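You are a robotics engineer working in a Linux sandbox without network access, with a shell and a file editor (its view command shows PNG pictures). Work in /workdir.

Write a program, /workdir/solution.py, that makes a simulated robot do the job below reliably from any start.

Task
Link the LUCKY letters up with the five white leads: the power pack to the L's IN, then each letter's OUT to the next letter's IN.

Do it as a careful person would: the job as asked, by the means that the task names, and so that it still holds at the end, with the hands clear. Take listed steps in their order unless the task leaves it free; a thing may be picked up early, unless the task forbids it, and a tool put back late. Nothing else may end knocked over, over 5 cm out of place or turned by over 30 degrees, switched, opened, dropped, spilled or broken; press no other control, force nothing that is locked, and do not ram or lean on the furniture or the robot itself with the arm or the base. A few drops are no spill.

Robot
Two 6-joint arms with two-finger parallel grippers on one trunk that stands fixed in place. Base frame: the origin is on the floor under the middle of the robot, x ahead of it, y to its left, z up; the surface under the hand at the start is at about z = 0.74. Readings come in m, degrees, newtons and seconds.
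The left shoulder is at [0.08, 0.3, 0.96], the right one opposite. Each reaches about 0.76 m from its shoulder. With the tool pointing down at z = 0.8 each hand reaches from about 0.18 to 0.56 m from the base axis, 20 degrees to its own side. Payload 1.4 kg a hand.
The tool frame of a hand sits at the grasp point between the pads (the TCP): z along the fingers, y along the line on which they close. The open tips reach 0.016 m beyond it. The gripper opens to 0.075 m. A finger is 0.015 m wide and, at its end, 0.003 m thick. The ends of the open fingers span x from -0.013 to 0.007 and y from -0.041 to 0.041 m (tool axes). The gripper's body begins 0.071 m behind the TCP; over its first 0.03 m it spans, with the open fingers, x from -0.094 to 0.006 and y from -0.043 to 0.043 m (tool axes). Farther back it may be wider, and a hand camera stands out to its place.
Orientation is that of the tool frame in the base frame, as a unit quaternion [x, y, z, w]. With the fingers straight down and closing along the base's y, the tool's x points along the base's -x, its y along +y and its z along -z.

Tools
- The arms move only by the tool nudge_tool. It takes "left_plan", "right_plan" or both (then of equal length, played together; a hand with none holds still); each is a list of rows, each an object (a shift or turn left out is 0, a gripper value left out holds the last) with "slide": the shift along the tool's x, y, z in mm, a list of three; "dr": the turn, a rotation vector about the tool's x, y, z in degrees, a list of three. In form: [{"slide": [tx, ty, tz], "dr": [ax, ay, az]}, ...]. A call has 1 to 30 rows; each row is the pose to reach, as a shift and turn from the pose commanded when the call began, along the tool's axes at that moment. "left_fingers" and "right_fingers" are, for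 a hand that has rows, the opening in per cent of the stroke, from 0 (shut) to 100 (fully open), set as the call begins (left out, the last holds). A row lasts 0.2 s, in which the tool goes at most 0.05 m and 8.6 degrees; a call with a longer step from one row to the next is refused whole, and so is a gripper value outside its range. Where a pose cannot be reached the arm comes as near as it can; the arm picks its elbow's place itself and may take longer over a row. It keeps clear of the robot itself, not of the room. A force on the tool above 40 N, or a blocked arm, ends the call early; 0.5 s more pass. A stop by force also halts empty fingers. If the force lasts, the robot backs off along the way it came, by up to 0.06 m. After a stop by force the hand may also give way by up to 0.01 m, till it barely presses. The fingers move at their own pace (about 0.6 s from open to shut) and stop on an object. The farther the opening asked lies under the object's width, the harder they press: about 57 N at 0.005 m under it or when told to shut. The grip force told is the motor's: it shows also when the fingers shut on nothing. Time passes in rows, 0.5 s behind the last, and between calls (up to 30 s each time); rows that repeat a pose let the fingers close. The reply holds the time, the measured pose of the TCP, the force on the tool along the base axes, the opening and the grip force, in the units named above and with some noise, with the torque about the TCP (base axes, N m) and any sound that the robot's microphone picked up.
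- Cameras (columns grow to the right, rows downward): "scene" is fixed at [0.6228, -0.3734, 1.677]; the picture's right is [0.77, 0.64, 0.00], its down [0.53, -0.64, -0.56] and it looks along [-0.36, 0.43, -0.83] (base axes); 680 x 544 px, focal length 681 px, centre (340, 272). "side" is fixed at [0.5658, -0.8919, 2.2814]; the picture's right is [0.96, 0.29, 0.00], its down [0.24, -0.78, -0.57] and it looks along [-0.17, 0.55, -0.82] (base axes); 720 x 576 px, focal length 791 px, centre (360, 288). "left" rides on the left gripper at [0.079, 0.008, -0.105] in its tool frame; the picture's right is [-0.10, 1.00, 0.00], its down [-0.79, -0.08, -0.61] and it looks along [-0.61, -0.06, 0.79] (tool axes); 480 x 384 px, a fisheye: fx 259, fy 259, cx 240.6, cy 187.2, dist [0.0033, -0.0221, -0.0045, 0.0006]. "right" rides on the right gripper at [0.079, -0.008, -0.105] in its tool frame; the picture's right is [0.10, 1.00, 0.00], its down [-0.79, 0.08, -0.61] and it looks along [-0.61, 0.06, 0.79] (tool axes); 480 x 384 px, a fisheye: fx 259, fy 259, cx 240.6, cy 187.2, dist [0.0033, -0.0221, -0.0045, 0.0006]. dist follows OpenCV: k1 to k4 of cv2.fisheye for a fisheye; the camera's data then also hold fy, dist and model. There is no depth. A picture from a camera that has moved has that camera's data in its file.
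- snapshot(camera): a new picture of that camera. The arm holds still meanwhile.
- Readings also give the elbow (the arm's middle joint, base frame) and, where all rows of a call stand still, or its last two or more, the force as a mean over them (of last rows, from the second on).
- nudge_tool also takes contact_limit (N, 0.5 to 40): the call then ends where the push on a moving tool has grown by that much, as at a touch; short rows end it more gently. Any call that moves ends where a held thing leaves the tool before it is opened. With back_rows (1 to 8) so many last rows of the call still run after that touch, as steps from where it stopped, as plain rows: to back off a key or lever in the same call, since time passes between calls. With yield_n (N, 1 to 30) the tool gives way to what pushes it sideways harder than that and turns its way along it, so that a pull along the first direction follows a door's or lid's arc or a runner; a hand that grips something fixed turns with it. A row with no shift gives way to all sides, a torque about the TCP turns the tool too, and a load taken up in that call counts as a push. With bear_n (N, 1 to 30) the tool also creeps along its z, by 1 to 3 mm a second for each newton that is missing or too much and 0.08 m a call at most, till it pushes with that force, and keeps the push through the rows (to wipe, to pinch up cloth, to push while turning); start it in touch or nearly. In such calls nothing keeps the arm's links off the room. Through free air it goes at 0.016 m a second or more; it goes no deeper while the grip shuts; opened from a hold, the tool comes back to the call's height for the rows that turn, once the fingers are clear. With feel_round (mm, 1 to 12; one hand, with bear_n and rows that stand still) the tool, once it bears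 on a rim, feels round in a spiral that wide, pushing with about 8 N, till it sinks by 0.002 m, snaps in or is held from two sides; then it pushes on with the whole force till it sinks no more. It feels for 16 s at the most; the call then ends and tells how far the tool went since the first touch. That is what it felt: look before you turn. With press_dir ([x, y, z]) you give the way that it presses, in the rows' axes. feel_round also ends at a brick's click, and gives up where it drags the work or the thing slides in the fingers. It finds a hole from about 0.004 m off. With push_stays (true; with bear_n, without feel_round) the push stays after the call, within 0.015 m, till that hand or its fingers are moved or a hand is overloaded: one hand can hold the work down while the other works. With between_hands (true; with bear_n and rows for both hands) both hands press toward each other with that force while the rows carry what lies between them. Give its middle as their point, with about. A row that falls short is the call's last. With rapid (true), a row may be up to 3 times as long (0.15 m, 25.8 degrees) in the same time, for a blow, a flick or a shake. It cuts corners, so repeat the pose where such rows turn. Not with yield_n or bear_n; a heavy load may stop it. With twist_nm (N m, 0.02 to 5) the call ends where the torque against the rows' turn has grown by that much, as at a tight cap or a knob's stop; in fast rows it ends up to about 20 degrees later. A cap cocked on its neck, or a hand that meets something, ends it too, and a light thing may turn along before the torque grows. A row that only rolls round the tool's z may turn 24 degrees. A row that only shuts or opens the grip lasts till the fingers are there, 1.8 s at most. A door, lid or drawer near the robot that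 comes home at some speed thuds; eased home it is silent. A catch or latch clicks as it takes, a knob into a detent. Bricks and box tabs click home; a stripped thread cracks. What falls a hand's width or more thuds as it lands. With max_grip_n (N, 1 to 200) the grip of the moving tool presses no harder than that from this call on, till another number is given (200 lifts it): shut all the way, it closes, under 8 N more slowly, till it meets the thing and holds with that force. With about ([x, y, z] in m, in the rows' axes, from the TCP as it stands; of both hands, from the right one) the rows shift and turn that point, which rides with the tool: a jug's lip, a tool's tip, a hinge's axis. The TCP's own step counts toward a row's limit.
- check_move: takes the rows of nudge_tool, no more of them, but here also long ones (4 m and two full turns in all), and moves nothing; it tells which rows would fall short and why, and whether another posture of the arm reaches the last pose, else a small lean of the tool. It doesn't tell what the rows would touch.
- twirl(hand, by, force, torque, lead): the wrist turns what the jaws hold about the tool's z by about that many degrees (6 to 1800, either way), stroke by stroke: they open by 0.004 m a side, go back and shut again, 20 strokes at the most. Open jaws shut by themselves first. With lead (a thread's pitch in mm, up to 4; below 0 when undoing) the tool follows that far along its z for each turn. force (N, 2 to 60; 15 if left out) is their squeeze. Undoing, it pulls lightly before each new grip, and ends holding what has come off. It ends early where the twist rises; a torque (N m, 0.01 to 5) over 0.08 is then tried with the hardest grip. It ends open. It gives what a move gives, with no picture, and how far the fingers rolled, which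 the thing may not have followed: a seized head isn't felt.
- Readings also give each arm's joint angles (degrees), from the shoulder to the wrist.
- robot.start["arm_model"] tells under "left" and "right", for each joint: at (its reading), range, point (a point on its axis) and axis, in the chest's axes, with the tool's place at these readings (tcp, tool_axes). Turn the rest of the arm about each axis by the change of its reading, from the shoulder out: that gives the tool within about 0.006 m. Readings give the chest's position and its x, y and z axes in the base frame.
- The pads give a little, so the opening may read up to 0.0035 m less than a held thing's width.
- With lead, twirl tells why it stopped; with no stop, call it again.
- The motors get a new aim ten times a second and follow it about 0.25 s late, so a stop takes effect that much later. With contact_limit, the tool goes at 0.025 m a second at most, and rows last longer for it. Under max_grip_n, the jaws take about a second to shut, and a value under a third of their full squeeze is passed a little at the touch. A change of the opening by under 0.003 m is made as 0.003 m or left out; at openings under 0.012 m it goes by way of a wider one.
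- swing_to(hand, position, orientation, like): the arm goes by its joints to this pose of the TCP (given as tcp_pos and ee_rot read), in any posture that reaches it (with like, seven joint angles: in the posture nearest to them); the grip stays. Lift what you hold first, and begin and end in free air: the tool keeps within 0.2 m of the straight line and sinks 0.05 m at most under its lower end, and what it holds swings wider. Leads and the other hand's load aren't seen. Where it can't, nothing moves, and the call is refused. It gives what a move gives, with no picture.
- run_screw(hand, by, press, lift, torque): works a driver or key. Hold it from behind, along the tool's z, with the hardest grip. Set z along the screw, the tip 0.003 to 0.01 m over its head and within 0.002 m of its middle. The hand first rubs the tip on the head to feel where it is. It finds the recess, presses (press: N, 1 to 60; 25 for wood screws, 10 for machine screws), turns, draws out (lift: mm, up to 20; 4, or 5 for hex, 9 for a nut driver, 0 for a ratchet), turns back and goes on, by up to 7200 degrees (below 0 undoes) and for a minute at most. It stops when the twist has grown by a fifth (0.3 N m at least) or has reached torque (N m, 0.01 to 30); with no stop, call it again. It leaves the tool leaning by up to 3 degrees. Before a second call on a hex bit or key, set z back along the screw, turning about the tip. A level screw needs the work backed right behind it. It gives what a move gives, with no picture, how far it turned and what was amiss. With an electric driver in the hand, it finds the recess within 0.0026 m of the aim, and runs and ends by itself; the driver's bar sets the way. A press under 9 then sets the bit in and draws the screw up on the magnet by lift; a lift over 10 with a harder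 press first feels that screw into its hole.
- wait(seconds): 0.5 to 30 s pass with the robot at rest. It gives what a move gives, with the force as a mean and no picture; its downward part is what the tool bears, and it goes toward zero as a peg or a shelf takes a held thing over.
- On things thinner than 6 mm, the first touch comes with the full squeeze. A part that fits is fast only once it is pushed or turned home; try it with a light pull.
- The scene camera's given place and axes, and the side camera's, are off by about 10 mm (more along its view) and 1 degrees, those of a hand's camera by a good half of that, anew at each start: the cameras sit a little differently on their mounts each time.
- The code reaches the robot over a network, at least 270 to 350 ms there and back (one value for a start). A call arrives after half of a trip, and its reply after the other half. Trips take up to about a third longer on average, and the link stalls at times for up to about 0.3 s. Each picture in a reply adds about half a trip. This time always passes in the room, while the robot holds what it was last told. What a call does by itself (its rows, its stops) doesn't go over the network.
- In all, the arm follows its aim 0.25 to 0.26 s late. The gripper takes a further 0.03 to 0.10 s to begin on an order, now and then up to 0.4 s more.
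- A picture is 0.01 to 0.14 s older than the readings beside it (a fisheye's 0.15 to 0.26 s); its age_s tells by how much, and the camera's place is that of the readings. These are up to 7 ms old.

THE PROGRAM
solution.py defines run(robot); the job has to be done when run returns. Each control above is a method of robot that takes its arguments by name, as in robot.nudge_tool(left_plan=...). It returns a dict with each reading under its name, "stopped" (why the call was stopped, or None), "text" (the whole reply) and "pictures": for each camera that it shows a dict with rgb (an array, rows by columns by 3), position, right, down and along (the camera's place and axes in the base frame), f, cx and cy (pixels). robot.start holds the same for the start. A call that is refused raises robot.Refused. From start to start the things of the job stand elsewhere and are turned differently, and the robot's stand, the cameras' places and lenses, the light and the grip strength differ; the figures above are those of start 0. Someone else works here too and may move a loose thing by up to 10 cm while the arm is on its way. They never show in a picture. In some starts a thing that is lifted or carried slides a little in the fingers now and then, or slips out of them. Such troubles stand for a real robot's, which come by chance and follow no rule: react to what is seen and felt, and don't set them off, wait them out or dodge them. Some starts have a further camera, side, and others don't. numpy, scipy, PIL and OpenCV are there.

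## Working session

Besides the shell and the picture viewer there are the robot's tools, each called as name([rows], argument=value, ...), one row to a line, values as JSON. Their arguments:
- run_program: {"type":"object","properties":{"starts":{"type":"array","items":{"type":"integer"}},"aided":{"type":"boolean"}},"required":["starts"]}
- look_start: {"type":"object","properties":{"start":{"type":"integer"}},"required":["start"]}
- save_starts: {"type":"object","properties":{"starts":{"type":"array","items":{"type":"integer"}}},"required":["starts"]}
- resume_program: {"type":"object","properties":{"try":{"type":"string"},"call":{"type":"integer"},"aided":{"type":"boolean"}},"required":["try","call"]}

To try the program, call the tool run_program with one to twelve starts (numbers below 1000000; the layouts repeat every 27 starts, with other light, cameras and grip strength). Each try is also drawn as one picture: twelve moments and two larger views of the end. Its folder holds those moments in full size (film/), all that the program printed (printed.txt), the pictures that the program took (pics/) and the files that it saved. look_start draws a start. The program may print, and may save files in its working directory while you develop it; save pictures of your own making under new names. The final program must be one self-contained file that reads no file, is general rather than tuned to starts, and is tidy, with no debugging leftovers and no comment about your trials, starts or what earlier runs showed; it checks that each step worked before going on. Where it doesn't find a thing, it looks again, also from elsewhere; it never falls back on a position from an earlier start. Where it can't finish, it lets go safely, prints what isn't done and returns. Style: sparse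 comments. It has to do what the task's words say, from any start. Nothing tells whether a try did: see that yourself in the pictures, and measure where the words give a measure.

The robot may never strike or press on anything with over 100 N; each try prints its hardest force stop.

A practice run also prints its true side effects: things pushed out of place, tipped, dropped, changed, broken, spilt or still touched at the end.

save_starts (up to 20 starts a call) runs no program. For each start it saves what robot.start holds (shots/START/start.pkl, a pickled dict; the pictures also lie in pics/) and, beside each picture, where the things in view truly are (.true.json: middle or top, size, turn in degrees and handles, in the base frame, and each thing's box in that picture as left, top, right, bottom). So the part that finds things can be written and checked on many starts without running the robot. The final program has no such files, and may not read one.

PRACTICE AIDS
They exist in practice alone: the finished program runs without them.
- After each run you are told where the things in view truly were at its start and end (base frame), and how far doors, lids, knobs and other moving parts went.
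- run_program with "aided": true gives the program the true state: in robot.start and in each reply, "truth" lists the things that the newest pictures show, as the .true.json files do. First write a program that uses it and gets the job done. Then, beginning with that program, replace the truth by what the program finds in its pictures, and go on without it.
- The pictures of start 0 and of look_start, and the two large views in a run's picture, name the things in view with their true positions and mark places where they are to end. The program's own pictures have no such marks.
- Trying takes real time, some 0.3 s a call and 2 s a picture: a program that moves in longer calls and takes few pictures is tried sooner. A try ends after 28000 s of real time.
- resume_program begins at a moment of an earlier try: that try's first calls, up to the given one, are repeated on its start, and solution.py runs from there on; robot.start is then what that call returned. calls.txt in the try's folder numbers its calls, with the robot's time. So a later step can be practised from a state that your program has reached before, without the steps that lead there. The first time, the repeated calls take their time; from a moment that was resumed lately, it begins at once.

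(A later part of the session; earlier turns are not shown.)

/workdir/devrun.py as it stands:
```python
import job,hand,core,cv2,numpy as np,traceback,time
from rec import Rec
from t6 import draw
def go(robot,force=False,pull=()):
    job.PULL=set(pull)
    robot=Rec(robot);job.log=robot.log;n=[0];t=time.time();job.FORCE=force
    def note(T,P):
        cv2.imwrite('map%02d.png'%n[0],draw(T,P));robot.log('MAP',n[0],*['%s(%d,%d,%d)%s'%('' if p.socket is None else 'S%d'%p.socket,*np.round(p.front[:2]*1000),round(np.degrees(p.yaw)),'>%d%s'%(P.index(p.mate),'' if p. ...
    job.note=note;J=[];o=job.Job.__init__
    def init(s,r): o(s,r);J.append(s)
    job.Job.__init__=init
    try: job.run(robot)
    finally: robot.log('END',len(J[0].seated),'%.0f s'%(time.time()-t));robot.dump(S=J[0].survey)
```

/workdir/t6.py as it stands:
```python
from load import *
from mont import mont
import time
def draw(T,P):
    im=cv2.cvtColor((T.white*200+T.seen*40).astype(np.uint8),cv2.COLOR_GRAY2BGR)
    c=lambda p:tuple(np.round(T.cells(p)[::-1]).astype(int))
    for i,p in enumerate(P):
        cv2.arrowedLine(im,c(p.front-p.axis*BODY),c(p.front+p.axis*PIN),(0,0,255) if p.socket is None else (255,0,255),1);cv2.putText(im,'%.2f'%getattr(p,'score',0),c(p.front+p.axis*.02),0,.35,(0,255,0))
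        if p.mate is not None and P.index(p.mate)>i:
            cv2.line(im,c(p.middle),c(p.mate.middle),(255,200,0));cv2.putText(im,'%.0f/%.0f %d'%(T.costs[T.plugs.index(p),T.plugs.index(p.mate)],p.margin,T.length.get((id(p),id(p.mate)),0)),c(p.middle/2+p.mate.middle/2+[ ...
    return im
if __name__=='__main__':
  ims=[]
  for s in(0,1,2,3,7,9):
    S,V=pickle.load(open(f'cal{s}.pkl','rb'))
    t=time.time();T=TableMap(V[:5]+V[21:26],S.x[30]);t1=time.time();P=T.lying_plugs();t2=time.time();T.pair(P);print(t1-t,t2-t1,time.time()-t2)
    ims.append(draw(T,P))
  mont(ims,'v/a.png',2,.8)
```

View /workdir/v/a.png

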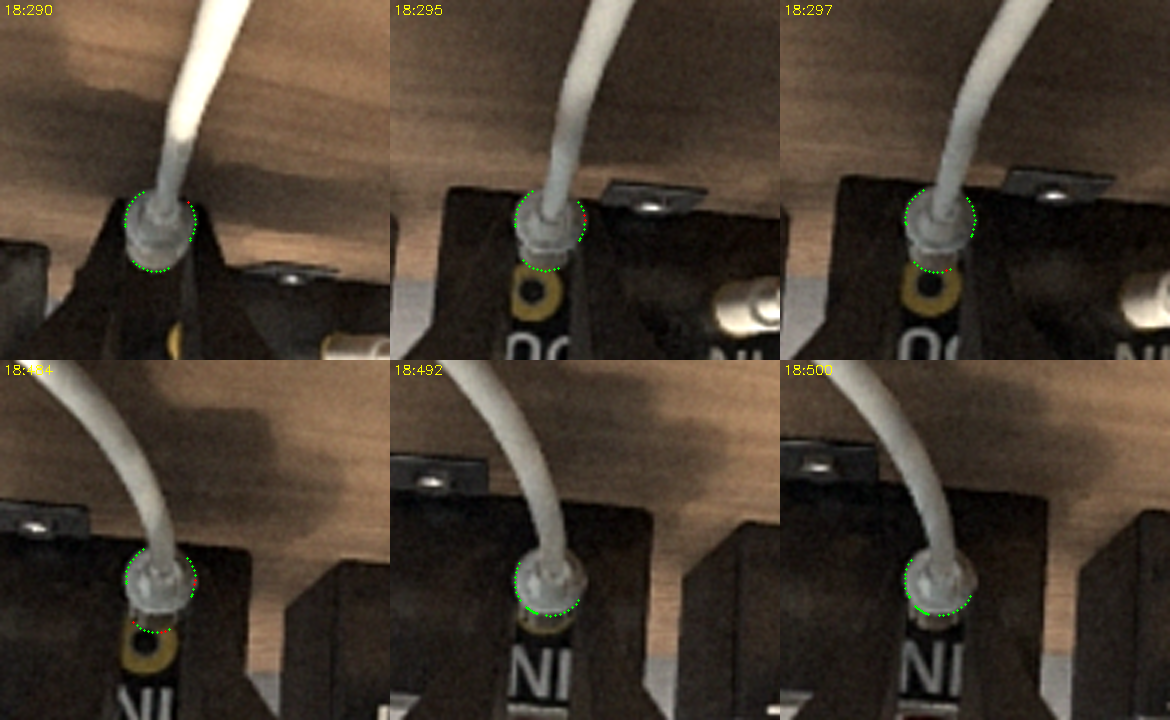

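```bash
cd /workdir && wc -l core.py hand.py job.py build.py devrun.py && cat build.py && cat core.py
```

```text
  636 core.py
  154 hand.py
  449 job.py
   12 build.py
   13 devrun.py
 1264 total
"""python3 build.py dev|final"""
import sys,re
if sys.argv[1]=='dev':
    open('solution.py','w').write("import sys; sys.path.insert(0,'/workdir')\nfrom devrun import go\ndef run(robot): go(robot)\n")
else:
    out=[]
    for f in('core.py','hand.py','job.py'):
        t=''.join(l for l in open(f) if '# DBG' not in l and not re.match(r'from (core|hand) import|from itertools',l))
        out.append(t.strip('\n'))
    t='\n\n\n'.join(out)+'\n'
    t='"""Plugs the five leads into the LUCKY letters, guided by the cameras on the hands."""\nfrom itertools import product\n\n'+t
    open('solution.py','w').write(t)
import cv2
import numpy as np
from scipy import ndimage as ndi
from scipy.optimize import least_squares
from scipy.spatial.transform import Rotation

TABLE = 0.74
SOCKET_Z = TABLE + 0.025
LETTER_TOP = TABLE + 0.18
SOCKET_RUN = np.cumsum([0, 83, 54, 71, 54, 71, 54, 71, 54, 71]) / 1000
PLUG_R, BODY, PIN, BOOT = 0.0061, 0.0263, 0.009, 0.010
CORD, RAISED = 0.255, 0.014
FINGERTIPS = np.array([[0.004, -0.0397, 0.016], [0.004, 0.0397, 0.016]])
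JOINTS = [0, 1, 3, 4, 5, 6]
UP = np.array([0.0, 0.0, 1.0])


def rot(v):
    a = np.sqrt(v[0] * v[0] + v[1] * v[1] + v[2] * v[2])
    if a < 1e-12:
        return np.eye(3)
    x, y, z = v[0] / a, v[1] / a, v[2] / a
    k = np.array([[0, -z, y], [z, 0, -x], [-y, x, 0]])
    return np.eye(3) + np.sin(a) * k + (1 - np.cos(a)) * k @ k


def rotvec(R):
    return Rotation.from_matrix(R).as_rotvec()


def unit(v):
    return v / np.maximum(np.linalg.norm(v, axis=-1, keepdims=True), 1e-12)


def heading(yaw, pitch=0.0):
    return np.array([np.cos(yaw) * np.cos(pitch), np.sin(yaw) * np.cos(pitch), np.sin(pitch)])


def attitude(yaw, tilt):
    """Tool axes with the fingers leaning from straight down toward the heading by tilt."""
    return rot([0, 0, yaw]) @ rot([0, -tilt, 0]) @ np.diag([-1.0, 1, -1])


class Chain:
    def __init__(self, model, chest):
        self.zero = np.radians(model["at"])[JOINTS]
        self.range = np.radians(model["range"])[JOINTS]
        self.points = np.array(model["point"])[JOINTS] + chest
        self.axes = unit(np.array(model["axis"])[JOINTS])
        self.tcp = np.array(model["tcp"]) + chest
        self.R = Rotation.from_matrix(np.array(model["tool_axes"]).T).as_matrix()

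    def pose(self, q):
        """TCP, tool axes, and each joint's point and axis."""
        R, t, points, axes = np.eye(3), np.zeros(3), [], []
        for point, axis, angle in zip(self.points, self.axes, q - self.zero):
            points.append(R @ point + t)
            axes.append(R @ axis)
            r = rot(axis * angle)
            t, R = t + R @ (point - r @ point), R @ r
        return R @ self.tcp + t, R @ self.R, np.array(points), np.array(axes)

    def jacobian(self, q, at=None):
        p, _, points, axes = self.pose(q)
        return np.vstack([np.cross(axes, (p if at is None else at) - points).T, axes.T])

    def solve(self, p, R, q, rounds=30):
        for _ in range(rounds):
            p0, R0, points, axes = self.pose(q)
            e = np.r_[p - p0, rotvec(R @ R0.T)]
            if np.abs(e).max() < 2e-6:
                break
            J = np.vstack([np.cross(axes, p0 - points).T, axes.T])
            d = np.linalg.solve(J.T @ J + 1e-6 * np.eye(6), J.T @ e)
            q = q + d / max(1, np.abs(d).max() / 0.3)
        return q


class View:
    """One picture of a hand's camera; pos and R hold the best guess of where it was taken."""

    def __init__(self, pic, side, chain, q, gap):
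        self.lens, self.rgb, self.side, self.chain, self.gap = pic, pic["rgb"], side, chain, gap
        self.pos = np.array(pic["position"], float)
        self.R = Rotation.from_matrix(np.array([pic["right"], pic["down"], pic["along"]]).T).as_matrix()
        self.read = self.pos, self.R
        self.q, self.marks, self.slack = q, {}, np.zeros(6)
        white = self.rgb[..., 2] - np.float32(0.45) * self.rgb[..., 0]
        self.white = np.maximum(white, white / 4)

    def warp(self, theta):
        k, t = self.lens["dist"], np.minimum(theta, 1.35) ** 2
        return 1 + t * (k[0] + t * (k[1] + t * (k[2] + t * k[3])))

    def pixel(self, c):
        r = np.hypot(c[..., 0], c[..., 1])
        theta = np.arctan2(r, c[..., 2])
        s, lens = theta * self.warp(theta) / np.maximum(r, 1e-12), self.lens
        return np.stack([lens["f"] * s * c[..., 0] + lens["cx"], lens["fy"] * s * c[..., 1] + lens["cy"]], -1) - 0.5

    def project(self, P):
        return self.pixel((P - self.pos) @ self.R)

    def sight(self, uv):
        lens, uv = self.lens, np.asarray(uv, float) + 0.5
        x, y = (uv[..., 0] - lens["cx"]) / lens["f"], (uv[..., 1] - lens["cy"]) / lens["fy"]
        theta = r = np.hypot(x, y)
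        for _ in range(8):
            theta = r / self.warp(theta)
        s = np.sin(theta) / np.maximum(r, 1e-12)
        return np.stack([x * s, y * s, np.cos(theta)], -1)

    def hit(self, uv, point, normal):
        d = self.sight(uv) @ self.R.T
        return self.pos + d * (((point - self.pos) @ normal) / (d @ normal))[..., None]

    def inside(self, uv, margin=2):
        h, w = self.rgb.shape[:2]
        u, v = uv[..., 0], uv[..., 1]
        round_ = np.hypot(u - self.lens["cx"], v - self.lens["cy"]) < 0.98 * self.lens["f"] - margin
        return (u > margin) & (u < w - 1 - margin) & (v > margin) & (v < h - 1 - margin) & round_

    def shows(self, P):
        """Whether points are in the picture and not behind the gripper."""
        eye, rays = (self.pos - self.tcp) @ self.axes, (P - self.pos) @ self.axes
        y, z = np.moveaxis(eye[1:] + rays[..., 1:] * (eye[0] / np.maximum(-rays[..., :1], 1e-6)), -1, 0)
        out = np.abs(y) - self.gap / 2
        finger = (z < 0.021) & (out < 0.005 + 0.42 * (0.016 - z)) & (out > -0.004 - 0.4 * (0.016 - z))
        return self.inside(self.project(P), 3) & ~finger & (z > -0.05)

    def sample(self, image, P):
        uv = self.project(P).astype(np.float32)
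        return cv2.remap(image, uv[..., 0], uv[..., 1], cv2.INTER_CUBIC)

    def gold(self):
        a = self.rgb.astype(np.float32)
        return (a[..., 0] + a[..., 1]) / 2 - 0.8 * a[..., 2]


def ring_pattern(res, blur):
    half = int(0.0105 / res)
    r = np.hypot(*np.mgrid[-half:half + 1, -half:half + 1])
    ring = np.clip(0.0072 / res - r + 0.5, 0, 1) * np.clip(r - 0.003 / res + 0.5, 0, 1)
    return cv2.GaussianBlur(ring.astype(np.float32), (0, 0), blur / res), half


def peak_offset(a, b, c):
    return (a - c) / (2 * (a - 2 * b + c) - 1e-9)


def matches(patch, pattern, least):
    """Offsets from the patch's middle, and scores, of the places where it looks like the pattern."""
    patch = patch + np.float32(0.7) * (np.indices(patch.shape).sum(0) % 2 * 2 - 1).astype(np.float32)
    m = cv2.matchTemplate(patch, pattern, cv2.TM_CCOEFF_NORMED)
    peaks = (m == ndi.maximum_filter(m, len(pattern) // 2)) & (m > least)
    return [(a + peak_offset(*m[a - 1:a + 2, b]) - m.shape[0] // 2, b + peak_offset(*m[a, b - 1:b + 2]) - m.shape[1] // 2,
             float(m[a, b])) for a, b in np.argwhere(peaks[1:-1, 1:-1]) + 1]


def rings_on_plane(view, centre, along, width, height, res, least=0.78):
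    """Pixels and scores of the gold rings on an upright patch of plane."""
    blur = 0.7 * np.linalg.norm(centre - view.pos) / view.lens["f"] if width < 0.1 else 0.0009
    pattern, half = ring_pattern(res, max(blur, res))
    nz, ny = int(height / res) + half, int(width / res) + half
    i, j = np.mgrid[-nz:nz + 1, -ny:ny + 1] * res
    patch = view.sample(view.gold(), centre + i[..., None] * UP + j[..., None] * along)
    found = [(view.project(centre + res * (dz * UP + dy * along)), score) for dz, dy, score in matches(patch, pattern, least)]
    return [f for f in found if view.inside(f[0], 8)]


def find_fingertips(views):
    """Pixels of the two open fingertips: dark wedges that stay put while the table moves behind them."""
    image = np.max([cv2.GaussianBlur(v.rgb[..., 0] - np.float32(0.7) * v.rgb[..., 2], (0, 0), 0.6) for v in views], 0)
    view, res = views[0], 0.00025
    found = []
    for tip in FINGERTIPS:
        out = np.sign(tip[1])
        far = out != np.sign((view.pos - view.tcp) @ view.axes[:, 1])
        z, y = np.mgrid[16:-57:-1, -36:29] * res
        wedge = (z < 0) & (y < 0.001 - 0.2 * z) & (y > -0.001 + (0.44 if far else 0.27) * z)
        pattern = cv2.GaussianBlur(1 - wedge.astype(np.float32), (0, 0), 2.5)
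        z, y = np.mgrid[116:-157:-1, -96:89] * res
        P = view.tcp + (tip + np.stack([0 * y, out * y, z], -1)) @ view.axes.T
        patch = view.sample(image, P)
        patch = np.minimum(patch, np.percentile(patch[:100], 10))
        m = cv2.matchTemplate(patch, pattern, cv2.TM_CCOEFF_NORMED)
        a, b = np.unravel_index(m.argmax(), m.shape)
        if m.max() < 0.8:
            return None
        found.append(view.project(P[a + 16, b + 36]))
    return np.array(found)


class Survey:
    """Joint offsets, camera mounts and the row of sockets, fitted to all rings seen so far."""

    SLACK = np.radians([0.15, 0.15, 0.15, 0.2, 0.2, 0.2])
    SAG = np.r_[np.radians([0, 0.85, 0.15]), np.zeros(12)]
    ARM_SPREAD = np.r_[np.radians([0.5, 0.3, 0.35, 2.2, 1.2, 3.2, 0.5, 0.5, 0.5]), np.array([4, 4, 8, 7, 4, 3]) / 1000]

    def __init__(self):
        self.prior = np.r_[self.SAG, self.SAG, 0, 0, 0]
        self.spread = np.r_[self.ARM_SPREAD, self.ARM_SPREAD, 1.0, 1.0, 0.003]
        self.x, self.views, self.tips, self.labels, self.found = self.prior.copy(), [], {}, {}, False

    def block(self, side):
        return slice(0, 15) if side == "left" else slice(15, 30)

    @property
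    def yaw(self):
        return self.x[32]

    @property
    def inward(self):
        return heading(self.yaw)

    @property
    def along(self):
        return heading(self.yaw - np.pi / 2)

    def sockets(self):
        return np.r_[self.x[30:32], SOCKET_Z] + np.outer(SOCKET_RUN, self.along)

    def marks(self):
        """The ten rings, then the lettering over each."""
        return np.vstack([self.sockets(), self.sockets() + 0.016 * UP + 0.00035 * self.inward])

    def label_patch(self, P, margin=0):
        i, j = np.mgrid[-18 - margin:19 + margin, -45 - margin:46 + margin] * 0.0004
        return P + i[..., None] * UP + j[..., None] * self.along

    def place(self, view):
        x = self.x[self.block(view.side)]
        p0, R0 = view.chain.pose(view.q)[:2]
        view.tcp, view.axes, view.points, view.joint_axes = view.chain.pose(view.q + x[:6] + view.slack)
        view.tcp, view.points, turn = view.tcp + x[12:], view.points + x[12:], view.axes @ R0.T
        pos, R = view.read
        view.R = turn @ R @ rot(x[6:9])
        view.pos = view.tcp + turn @ (pos + R @ x[9:12] - p0)

    def terms(self, view, P, seen):
        """Pixel errors of the points P with their derivatives by the arm's values and by the row's."""
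        c = (P - view.pos) @ view.R
        D = np.stack([(view.pixel(c + e * 1e-5) - view.pixel(c - e * 1e-5)) / 2e-5 for e in np.eye(3)], -1)
        world = D @ view.R.T
        joints = -np.einsum("nij,nkj->nik", world, np.cross(view.joint_axes, P[:, None] - view.points))
        turn = -np.einsum("nij,nkj->nik", D, np.cross(np.eye(3), c[:, None]))
        swing = np.einsum("nij,nj->ni", world, np.cross(UP, P - self.sockets()[0]))
        G = np.zeros((2 * len(P), 33))
        G[:, self.block(view.side)] = np.concatenate([joints, turn, -D, -world], -1).reshape(-1, 15)
        G[:, 30:] = np.concatenate([world[..., :2], swing[..., None]], -1).reshape(-1, 3)
        return (seen - view.pixel(c)).ravel(), G, joints.reshape(-1, 6)

    def settle(self, view, noise=0.3, loose=1.0):
        """Fit the play of the joints in one picture; returns its terms, weighted."""
        self.place(view)
        r, G, J = self.terms(view, self.marks()[list(view.marks)], np.array(list(view.marks.values())))
        r, S = r + J @ view.slack, np.diag((loose * self.SLACK) ** 2)
        var = np.full(len(r), noise ** 2)
        for _ in range(3):
            W = np.linalg.inv(J @ S @ J.T + np.diag(var))
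            view.slack = S @ J.T @ W @ r
            view.miss = np.linalg.norm((r - J @ view.slack).reshape(-1, 2), axis=1)
            var = np.repeat(noise ** 2 * (1 + (view.miss / (3 * noise)) ** 2) ** 2, 2)
        self.place(view)
        return r, G, W

    def fit(self, rounds=3, noise=0.3):
        for _ in range(rounds):
            H = np.diag(self.spread ** -2.0)
            g = H @ (self.prior - self.x)
            for view in self.views:
                if view.marks:
                    r, G, W = self.settle(view, noise)
                    H, g = H + G.T @ W @ G, g + G.T @ W @ r
            for side, (view, seen) in self.tips.items():
                self.place(view)
                r, G, _ = self.terms(view, view.tcp + FINGERTIPS @ view.axes.T, seen)
                G[:, 30:] = G[:, self.block(side)][:, :6] = G[:, self.block(side)][:, 12:] = 0
                H, g = H + G.T @ G / 0.6 ** 2, g + G.T @ r / 0.6 ** 2
            self.x = self.x + np.linalg.solve(H, g)
        self.cov = np.linalg.inv(H)
        for view in self.views:
            self.settle(view, noise) if view.marks else self.place(view)

    def measure(self, view):
        self.place(view)
        view.marks = {}
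        for k, P in enumerate(self.marks()):
            ray = P - view.pos
            if not view.inside(view.project(P), 8) or unit(ray) @ self.inward < 0.42 or np.linalg.norm(ray) > 0.48:
                continue
            found = []
            if k < 10:
                found = rings_on_plane(view, P, self.along, 0.008, 0.008, 0.0004, 0.85)
            elif k in self.labels and np.linalg.norm(ray) < 0.36 and view.shows(self.label_patch(P)[::6, ::6]).all():
                patch = view.sample(view.white, self.label_patch(P, 20))
                found = [(view.project(P + 0.0004 * (dz * UP + dy * self.along)), score)
                         for dz, dy, score in matches(patch, self.labels[k], 0.8)]
            if found:
                view.marks[k] = max(found, key=lambda f: f[1])[0]

    def learn_labels(self):
        """The lettering stays in sight when plugs hide the rings."""
        for k, P in enumerate(self.marks()[10:]):
            views = [v for v in self.views if k in v.marks and v.shows(self.label_patch(P)[::6, ::6]).all()]
            if views:
                view = max(views, key=lambda v: unit(P - v.pos) @ self.inward / np.linalg.norm(P - v.pos))
                self.labels[10 + k] = view.sample(view.white, self.label_patch(P))

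    def add(self, view):
        self.place(view)
        if self.found:
            self.measure(view)
            if view.marks:
                self.settle(view)

    def find_row(self):
        """Bring all loose rings onto one line, then slide the known spacing along it."""
        self.x, best = self.prior.copy(), None
< truncated lines 340-370 >
... in ((20, 4), (12, 2), (6, 1), (3, 0.5)):
            for view, uv in seen:
                d = np.linalg.norm(view.project(self.sockets())[:, None] - uv, axis=2)
                view.marks = {k: uv[d[k].argmin()] for k in range(10)
                              if d[k].min() < gate and d[:, d[k].argmin()].argmin() == k}
            self.fit(2, noise)
        matched = sum((v.miss < 1).sum() for v in self.views if v.marks)
        self.trials = matched, len(ys), len(on_line)  # DBG
        for _ in range(2):
            for view in self.views:
                self.measure(view)
            self.fit()
        self.found = len({k for v in self.views for k in v.marks}) == 10 and matched > 0.85 * len(ys)
        return self.found


def outline(front, axis, eye, held):
    """Points on the white outline of a plug as seen from eye, and the outline's direction there."""
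    off = eye - front - ((eye - front) @ axis) * axis
    e1 = unit(off)
    e2 = np.cross(axis, e1)
    edge = np.arccos(min(PLUG_R / np.linalg.norm(off), 0.9))
    behind = 1 if (eye - front) @ axis < -BODY else -1

    def ray(phi):
        return np.outer(np.cos(phi), e1) + np.outer(np.sin(phi), e2)

    phi = np.linspace(-1, 1, 10) * edge * (0.5 if held else 0.8)
    points, tangents = [front + PLUG_R * ray(phi)], [ray(phi + np.pi / 2)]
    for side in (-1, 1):
        back = BODY - np.linspace(0.001, 0.003, 2) if held else np.linspace(0.002, BODY - 0.002, 8)
        points.append(front - np.outer(back, axis) + PLUG_R * ray(np.array([side * edge])))
        tangents.append(np.tile(-side * axis, (len(back), 1)))
        phi = side * (edge + behind * (np.linspace(0.12, 1.1, 8) if held else np.linspace(0.3, 0.8, 3)))
        points.append(front - BODY * axis + PLUG_R * ray(phi))
        tangents.append(behind * ray(phi + np.pi / 2))
    return np.vstack(points), np.vstack(tangents)


def edge_errors(view, points, tangents, reach):
    """For each outline point: the outward direction in the picture, the distance to the best edge, its strength."""
    uv = view.project(points)
    t = unit(view.project(points + 1e-4 * tangents) - uv)
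    n = np.stack([t[:, 1], -t[:, 0]], -1)
    n *= np.sign(n[4] @ (uv[4] - uv[10:].mean(0)))
    s = np.arange(-reach - 1, reach + 1.01, 0.25)
    at = (uv[:, None] + s[:, None] * n[:, None]).astype(np.float32)
    profile = cv2.remap(view.white, at[..., 0], at[..., 1], cv2.INTER_CUBIC)
    drop = -ndi.gaussian_filter1d(profile, 2.5, axis=1, order=1) * 4
    k = (drop * np.exp(-0.5 * (s / reach) ** 2))[:, 4:-4].argmax(1) + 4
    rows = np.arange(len(k))
    for _ in range(3):
        k = np.clip(k + np.sign(drop[rows, k + 1] - drop[rows, k - 1]).astype(int) * (
            np.maximum(drop[rows, k + 1], drop[rows, k - 1]) > drop[rows, k]), 1, len(s) - 2)
    shift = np.clip(peak_offset(drop[rows, k - 1], drop[rows, k], drop[rows, k + 1]), -1, 1)
    return n, s[k] + 0.25 * shift, drop[rows, k] * view.inside(uv, 3)


def outline_terms(view, middle, axis, frame, reach, held):
    """Pixel errors of a plug's outline, their derivatives by its pose, and their weights."""
    points, tangents = outline(middle + axis * BODY / 2, axis, view.pos, held)
    n, e, strength = edge_errors(view, points, tangents, reach)
    D = np.stack([view.project(points + d * 1e-5) - view.project(points) for d in np.eye(3)], -1) / 1e-5
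    g = np.einsum("ni,nij->nj", n, D)
    view.last = points, n, e, np.clip(strength / 3 - 0.5, 0, 1)  # DBG
    return e, np.hstack([g @ frame, np.cross(points - middle, g) @ frame]), np.clip(strength / 3 - 0.5, 0, 1)


def fit_plug(views, front, axis, spread, reaches, frame=np.eye(3), held=False):
    """Refine a plug's pose. spread: how far it may shift along, and turn about, the frame's axes."""
    a = np.zeros(6)
    middle = front - axis * BODY / 2
    for reach in np.repeat(reaches, 2):
        terms = [outline_terms(v, middle + frame @ a[:3], rot(frame @ a[3:]) @ axis, frame, reach, held) for v in views]
        e, J, weight = map(np.concatenate, zip(*terms))
        step = np.zeros(6)
        for _ in range(4):
            w = weight / (1 + ((e - J @ step) / (0.3 * reach)) ** 2) ** 2 / 0.4 ** 2
            step = np.linalg.solve(J.T * w @ J + np.diag(spread ** -2.0), J.T * w @ e - a / spread ** 2)
        a += step
    way = rot(frame @ a[3:]) @ axis
    good = weight * (np.abs(e - J @ step) < 0.9)
    return middle + frame @ a[:3] + way * BODY / 2, way, min(good.mean(), 1.5 * good[:10].mean())


class Plug:
    WIDTH = 0.0085, 0.0128

    def __init__(self, front, axis, socket=None):
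        self.front, self.axis, self.socket = front, axis, socket
        self.mate, self.sure, self.views = None, False, []

    @property
    def middle(self):
        return self.front - self.axis * BODY / 2

    @property
    def yaw(self):
        return np.arctan2(self.axis[1], self.axis[0])

    @property
    def pitch(self):
        return np.arcsin(self.axis[2])

    def refit(self, view, along, up, reaches, least):
        """Correct the place from a picture, by about so much along the plug and upward."""
        spread = np.array([along, 0.008, up, 0.005, 0.02, 0.2])
        front, axis, quality = fit_plug([view], self.front, self.axis, spread, reaches, rot(UP * self.yaw))
        self.last = (front - self.front) @ rot(UP * self.yaw) * 1000, quality  # DBG
        if quality > least:
            self.axis = heading(np.arctan2(axis[1], axis[0]), self.pitch)
            self.front = front + (self.axis - axis) * BODY / 2
        return quality > least

    def refit_tipped(self, view):
        """Fit the plug to this picture and the map's together, for its cord may hold it off the table."""
        ray, fits = self.views[0].pos - self.middle, []
        spread = np.array([0.004, 0.004, 0.004, 0.005, 0.2, 0.2])
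        for pitch in np.radians([-10, -25]):
            axis = heading(self.yaw, pitch)
            middle = self.middle + ray / ray[2] * (TABLE + PLUG_R - axis[2] * BODY / 2 - self.middle[2])
            fits.append(fit_plug([view] + self.views, middle + axis * BODY / 2, axis, spread, (6, 4, 3, 2, 1.5), rot(UP * self.yaw)))
        front, axis, quality = max(fits, key=lambda f: f[2])
        self.last = 'TIPPED', (front - self.front) * 1000, np.degrees(np.arcsin(axis[2])).round(), quality  # DBG
        if quality > 0.78:
            self.front, self.axis = front, axis
        return quality > 0.78

    def find_again(self, view, first):
        """Follow the plug in a close picture; false if it isn't there any more."""
        reaches = 9, 5, 3, 2, 1.5
        if not first:
            return self.refit(view, 0.0006, 0.0007, reaches, 0.36)
        return (self.refit(view, 0.0015, 0.0007, reaches, 0.75) or self.refit_tipped(view)
                or self.refit(view, 0.0015, 0.0007, reaches, 0.45))


class Cord(Plug):
    """A place on a cord, to be pinched like a plug."""

    WIDTH = -0.001, 0.0075

    def find_again(self, view, first):
        return True


class TableMap:
    """Views laid flat on the table, a millimetre to the cell, as a map of how white things are."""

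    def __init__(self, views, row_x):
        ys = [v.pos[1] for v in views]
        self.views, self.origin = views, np.array([0.13, min(ys) - 0.26, TABLE + 0.005])
        shape = int((row_x - self.origin[0]) * 1000), int((np.ptp(ys) + 0.52) * 1000)
        P = self.points(np.moveaxis(np.indices(shape), 0, -1))
        whites, steeps = zip(*(self.flatten(v, P) for v in views))
        self.source, self.seen = np.argmax(steeps, 0), np.max(steeps, 0) > 0
        self.white = np.take_along_axis(np.array(whites), self.source[None], 0)[0] * self.seen
        ridge = cv2.GaussianBlur(self.white, (0, 0), 1) - 0.6 * cv2.GaussianBlur(self.white, (0, 0), 4)
        self.gaps = np.where(self.seen, 3 * np.clip(1 - ridge / 0.5, 0, 1) ** 2, 0.4)

    @staticmethod
    def flatten(view, P):
        steep, rgb = -unit(P - view.pos)[..., 2], view.sample(view.rgb, P).astype(np.float32)
        seen = view.shows(P) & (steep > 0.4)
        red, blue = rgb[..., 0], rgb[..., 2]
        wood = seen & (P[..., 0] > 0.26)
        ratio = np.median(blue[wood] / (red[wood] + 1)) if wood.any() else 0.6
        return np.clip((blue - 1.12 * ratio * red - 2) / (0.2 * red + 12), 0, 1).astype(np.float32), steep * seen

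    def points(self, cells):
        return self.origin + np.concatenate([cells, np.zeros_like(cells[..., :1])], -1) / 1000

    def cells(self, P):
        return (P - self.origin)[..., :2] * 1000

    def value(self, layer, cells, outside=0.0):
        return ndi.map_coordinates(layer, np.moveaxis(cells, -1, 0), order=1, cval=outside)

    def shadow(self, P, by=None):
        """Where a raised point falls on the map, in the view that shows the place by."""
        i, j = np.clip(self.cells(P if by is None else by).astype(int), 0, np.array(self.source.shape) - 1)
        eye = self.views[self.source[i, j]].pos
        return eye + (P - eye) * (eye[2] - self.origin[2]) / (eye[2] - P[2])

    def lying_plugs(self):
        yaws, grid = np.radians(np.arange(0, 360, 10)), np.mgrid[-32:33, -32:33] / 1000
        scores = []
        for yaw in yaws:
            s = grid[0] * np.cos(yaw) + grid[1] * np.sin(yaw) - BODY / 2
            d = np.abs(grid[1] * np.cos(yaw) - grid[0] * np.sin(yaw))
            r = np.where(s > -BODY, PLUG_R, np.where(s > -BODY - BOOT, 0.0033, 0.002))
            span = s > -BODY - BOOT - 0.005
            body = span & (s < 0) & (d < r - 0.0005)
            round_ = span & (s < 0.007) & (d < 0.0105) & ((s > 0.002) | (d > r + 0.0015))
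            kernel = (body / body.sum() - round_ / round_.sum()).astype(np.float32)
            scores.append(cv2.filter2D(self.white, -1, kernel, borderType=cv2.BORDER_CONSTANT))
        best, turn = np.max(scores, 0), np.argmax(scores, 0)
        bare = ndi.uniform_filter(((self.white < 0.15) & self.seen).astype(np.float32), 45)
        peaks = np.argwhere((best == ndi.maximum_filter(best, 13)) & (best > 0.45) & (bare > 0.33))
        found = []
        for i, j in sorted(peaks, key=lambda c: -best[c[0], c[1]]):
            axis = heading(yaws[turn[i, j]])
            middle = np.r_[self.points(np.array([i, j]))[:2], TABLE + PLUG_R]
            if len(best) - i < 285 and all(np.linalg.norm(middle - p.middle) > 0.011 for p in found):
                plug, source = Plug(middle + axis * BODY / 2, axis), self.views[self.source[i, j]]
                ends = plug.front - np.outer([0, BODY], axis)
                plug.views = [source] + [v for v in self.views if v is not source and v.shows(ends).all()][:2]
                plug.score = best[i, j]  # DBG
                if plug.refit(source, 0.008, 0.0002, (3, 2, 1.5), 0.5) or best[i, j] > 0.68:
                    found.append(plug)
        return found

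    def crowding(self, plug, clear=0.009):
        """How much lies where the fingers would come down, farther than clear from the plug's axis."""
        s, d = np.meshgrid(np.arange(0.003, 0.024, 0.001), np.outer([-1, 1], np.arange(clear, 0.017, 0.001)))
        P = plug.front - s[..., None] * plug.axis + d[..., None] * np.cross(UP, plug.axis)
        return self.value(self.white, self.cells(P)).mean()

    def tail(self, plug):
        """Cell and heading at which the cord leaves a plug."""
        a, b = (self.cells(self.shadow(plug.front - plug.axis * d)) for d in (BODY, BODY + BOOT))
        return b, np.arctan2(*(b - a)[::-1])

    def follow(self, plug):
        """A beam search along the cord; yields the length, and cells, headings and costs, best first."""
        cell, angle = self.tail(plug)
        cells, angles, costs = cell[None], np.array([angle]), np.zeros(1)
        turns = np.radians([0, -4, 4, -9, 9, -16, 16, -26, 26])
        for length in np.arange(0.003, CORD + 0.06, 0.003):
            angles = (angles[:, None] + turns).ravel()
            cells = np.repeat(cells, len(turns), 0) + 3 * np.stack([np.cos(angles), np.sin(angles)], -1)
            costs = (costs[:, None] + 3.5 * turns ** 2).ravel() + self.value(self.gaps, cells, 0.5)
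            order = np.argsort(costs)
            keys = np.c_[cells / 2, angles % (2 * np.pi) / 0.2].astype(int)[order] @ [1 << 20, 1 << 8, 1]
            keep = order[np.sort(np.unique(keys, return_index=True)[1])[:900]]
            cells, angles, costs = cells[keep], angles[keep], costs[keep]
            yield length, cells, angles, costs

    def trace(self, plug, others):
        """The cost of the best way along the cord into each of the other plugs."""
        ends = [(*self.tail(p), CORD + RAISED * ((p.socket is not None) + (plug.socket is not None))) for p in others]
        best = np.full(len(others), np.inf)
        for length, cells, angles, costs in self.follow(plug):
            for k, (end, way, due) in enumerate(ends):
                off = np.linalg.norm(cells - end, axis=1)
                fits = costs + (off / 3) ** 2 + 4 * (1 + np.cos(angles - way)) + ((length - due) / 0.009) ** 2
                if fits.min() < best[k]: self.length[id(plug), id(others[k])] = length * 1000  # DBG
                best[k] = min(best[k], fits.min())
        return best

    def cord_grips(self, plug):
        """Places on the cord behind a plug, those near it and with room for the fingers first."""
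        grips = []
        for length, cells, angles, _ in list(self.follow(plug))[5:36:3]:
            axis = -heading(angles[0])
            grip = Cord(np.r_[self.points(cells[0])[:2], TABLE + PLUG_R] + axis * BODY / 2, axis)
            grips.append((self.crowding(grip, 0.005) + length, grip))
        return [grip for _, grip in sorted(grips, key=lambda g: g[0])]

    def pair(self, plugs):
        """Give each plug its mate; it is sure of it if no other matching comes near."""
        self.length, self.plugs = {}, plugs  # DBG
        if len(plugs) < 2:
            return
        costs = np.array([self.trace(p, plugs) for p in plugs])
        costs = np.minimum(costs, costs.T)
        self.costs = costs + np.diag(np.full(len(plugs), np.inf))  # DBG
        options = sorted(matchings(costs, tuple(range(len(plugs)))), key=lambda m: m[0])
        least, pairs = options[0]
        for i, j in pairs:
            sure = all((i, j) in other for cost, other in options if cost < least + 7)
            plugs[i].mate, plugs[j].mate, plugs[i].sure, plugs[j].sure = plugs[j], plugs[i], sure, sure
            plugs[i].margin = plugs[j].margin = min(c for c, o in options if (i, j) not in o) - least  # DBG


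def matchings(costs, rest, lone=18):
    """Every way to pair off the indices, with its cost."""
    if not rest:
        yield 0, ()
        return
    for cost, pairs in matchings(costs, rest[1:]):
        yield cost + lone, pairs
    for j in rest[1:]:
        if costs[rest[0], j] < 2 * lone:
            for cost, pairs in matchings(costs, tuple(k for k in rest[1:] if k != j)):
                yield cost + costs[rest[0], j], pairs + ((rest[0], j),)
```

```bash
cd /workdir && cat hand.py
```

```text
from core import *


class Hand:
    """One arm, moved in the surveyed frame, with the friction of its joints allowed for."""

    STIFFNESS = np.array([80.0, 80, 80, 10, 10, 10])
    FRICTION = np.radians([0.3, 1.05, 0.85, 0.85, 0.55, 0.52])
    CAMERA = np.array([0.079, 0, -0.105])
    HULL = np.array([[x, y * s, z] for s in (-1, 1) for x, y, z in [
        (-0.008, 0.015, 0.016), (-0.094, 0.043, -0.071), (0.006, 0.043, -0.071), (-0.094, 0.043, -0.101),
        (0.1, 0.035, -0.09), (0.1, 0.035, -0.13), (-0.08, 0.04, -0.2), (-0.044, 0.045, -0.24)]])

    def __init__(self, robot, side, survey):
        self.robot, self.side, self.survey = robot, side, survey
        self.sign = 1 if side == "left" else -1
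        self.chain = Chain(robot.start["arm_model"][side], np.array(robot.start["chest position"]))
        self.read(robot.start)
        self.aim, self.slack = self.q, np.zeros(6)
        self.up, self.down = self.FRICTION, -self.FRICTION
        self.home, self.parked, self.snap, self.barred = self.q, True, False, []

    def read(self, reply):
        R = Rotation.from_quat(reply[self.side + "_ee_rot"]).as_matrix()
        q = np.radians(reply[self.side + "_joint angles"])[JOINTS]
        self.q = self.chain.solve(np.array(reply[self.side + "_tcp_pos"]), R, q, 3)
        self.force = np.array(reply[self.side + "_ft_force"])
        self.gap = reply[self.side + "_finger_gap"]

    def pose(self, q=None):
        x = self.survey.x[self.survey.block(self.side)]
        p, R = self.chain.pose((self.q if q is None else q) + x[:6] + self.slack)[:2]
        return p + x[12:], R

    def joints(self, p, R, q=None):
        x = self.survey.x[self.survey.block(self.side)]
        offset = x[:6] + self.slack
        return self.chain.solve(p - x[12:], R, (self.q if q is None else q) + offset) - offset

    def strain(self, p, R):
        """How awkward a low pose is for this arm: inf if it is out of reach, or too near the row or the trunk."""
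        hull = p + self.HULL @ R.T
        depth, run = ((hull - self.survey.sockets()[0]) @ np.array([self.survey.inward, self.survey.along]).T).T
        room = np.where(hull[:, 2] > LETTER_TOP, 1, np.where(hull[:, 2] > SOCKET_Z + 0.04, 0.009, 0))
        if (depth > room).any() or (self.sign * hull[:, 1]).min() < -0.2 or run.min() < -0.2 or run.max() > 0.82:
            return np.inf
        if any(np.linalg.norm(p - p0) < 0.012 and np.abs(R - R0).max() < 0.3 for p0, R0 in self.barred):
            return np.inf
        q = self.joints(p, R, self.home)
        p1, R1 = self.pose(q)
        margin = np.minimum(q - self.chain.range[:, 0], self.chain.range[:, 1] - q).min()
        tcp, axes = self.chain.pose(q)[:2]
        camera = tcp + axes @ self.CAMERA
        if (np.linalg.norm(p1 - p) + np.abs(R1 - R).max() > 1e-3 or margin < np.radians(4) or q[2] < np.radians(25)
                or camera[0] < (0.196 if camera[2] < 0.848 or abs(axes[1, 0]) > 0.5 else 0.172)):
            return np.inf
        return 0.1 / margin + 0.3 / q[2] + max(0, 0.05 - self.sign * p[1]) * 8

    def slide(self, way):
        """Joint rates that shift the tool along a direction."""
        return np.linalg.solve(self.chain.jacobian(self.q), np.r_[way, 0, 0, 0])

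    def lead(self, force, at):
        """How far the aims must lead the soft joints for the tool to press with a force at a point."""
        return self.chain.jacobian(self.q, at)[:3].T @ force / self.STIFFNESS

    def send(self, aims, fingers=None):
        """Play joint aims as rows; returns whether all of them ran."""
        aims = [q for a, b in zip([self.aim] + aims, aims) for q in self.between(a, b)]
        while aims:
            p0, R0 = self.chain.pose(self.aim)[:2]
            part, aims, before = aims[:30], aims[30:], self.q
            rows = [{"slide": (R0.T @ (p - p0) * 1000).tolist(), "dr": np.degrees(rotvec(R0.T @ R)).tolist()}
                    for p, R, *_ in map(self.chain.pose, part)]
            order = {self.side + "_plan": rows}
            if fingers is not None:
                order[self.side + "_fingers"] = fingers
            reply = self.robot.nudge_tool(**order)
            self.read(reply)
            self.snap = "snap" in str(reply.get("heard"))
            if reply["stopped"]:
                self.read(self.robot.wait(seconds=1))
                self.aim = self.q
                return False
            if "out of reach" in reply["text"]:
                self.aim = self.q + np.clip(4 * (self.q - before), -self.FRICTION, self.FRICTION)
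                return False
            self.aim = part[-1]
            self.learn(self.q - before)
        return True

    def between(self, a, b):
        (p0, R0), (p1, R1) = self.chain.pose(a)[:2], self.chain.pose(b)[:2]
        if np.linalg.norm(p1 - p0) < 0.046 and np.linalg.norm(rotvec(R0.T @ R1)) < np.radians(8):
            return [b]
        return self.between(a, (a + b) / 2) + self.between((a + b) / 2, b)

    def learn(self, moved):
        """A joint that moved now trails its aim by just its friction."""
        lag, least = self.aim - self.q, np.radians(0.12)
        up = np.where(moved > least, lag, np.maximum(self.up, lag))
        down = np.where(moved < -least, lag, np.minimum(self.down, lag))
        self.down = np.where(moved > least, np.minimum(down, up - self.FRICTION), down)
        self.up = np.where(moved < -least, np.maximum(up, down + self.FRICTION), up)

    def move(self, p, R, pace=0.025, hold=1, fingers=None):
        """Along a straight line, by so much a row."""
        self.up, self.down = self.FRICTION, -self.FRICTION
        (p0, R0), q, aims = self.pose(), self.q, []
        turn, lead = rotvec(R0.T @ R), np.clip(self.aim - q, self.down, self.up)
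        n = int(np.ceil(max(np.linalg.norm(p - p0) / pace, np.linalg.norm(turn) / np.radians(5), 1)))
        for k in range(1, n + 1):
            last, q = q, self.joints(p0 + (p - p0) * k / n, R0 @ rot(turn * k / n), q)
            lead = np.clip(lead + 4 * (q - last), self.down, self.up)
            aims.append(q + lead)
        return self.send(aims + aims[-1:] * hold, fingers)

    def travel(self, p, R, fingers=None):
        """Go there by way of a height at which the gripper's body clears the letters."""
        self.parked = False
        here, now = self.pose()
        farthest = self.survey.x[30] - 0.035 if self.survey.found else 1
        if here[2] < 0.84 and not self.move(np.r_[min(here[0], farthest), here[1], 0.865], now, hold=0):
            return False
        if p[2] < 0.84 and not self.move(np.r_[min(p[0], farthest), p[1], 0.865], R, 0.035, 0, fingers):
            return False
        arrived = self.move(p, R, 0.02 if p[2] < 0.84 else 0.035, 3, fingers)
        # In free air, a lag beyond the friction means that a stop has put the record of the aim out of step.
        if np.abs((self.aim - self.q) / self.FRICTION).max() > 2.5: print('RESYNC', np.degrees(self.aim - self.q))  # DBG
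        if p[2] >= 0.84:
            self.aim = self.q + np.clip(self.aim - self.q, -2 * self.FRICTION, 2 * self.FRICTION)
        return arrived

    def run_up(self, q, way):
        """Back off and come to q along a direction, each joint turning one way only, so that its lag repeats."""
        slide = self.slide(way)
        lead, back = np.sign(slide) * self.FRICTION, slide * 0.009 + np.sign(slide) * np.radians(0.3)
        ramp = [q + lead - back * (1 - t) ** 1.5 for t in np.linspace(0, 1, 9)]
        return self.send([q - back - lead] * 3 + [q - back] + ramp + ramp[-1:])

    def go_on(self, shift):
        """Carry on from a run-up by a short shift."""
        turn, n = self.slide(shift), max(3, int(np.linalg.norm(shift) / 0.002))
        return self.send([self.aim + turn * (1 - (1 - t / n) ** 1.3) for t in range(1, n + 1)])

    def relax(self):
        self.send([(self.aim + self.q) / 2, self.q, self.q])

    def look(self):
        picture = self.robot.snapshot(camera=self.side)["pictures"][self.side]
        view = View(picture, self.side, self.chain, self.q, self.gap)
        self.survey.add(view)
        self.slack = view.slack
        return view
```

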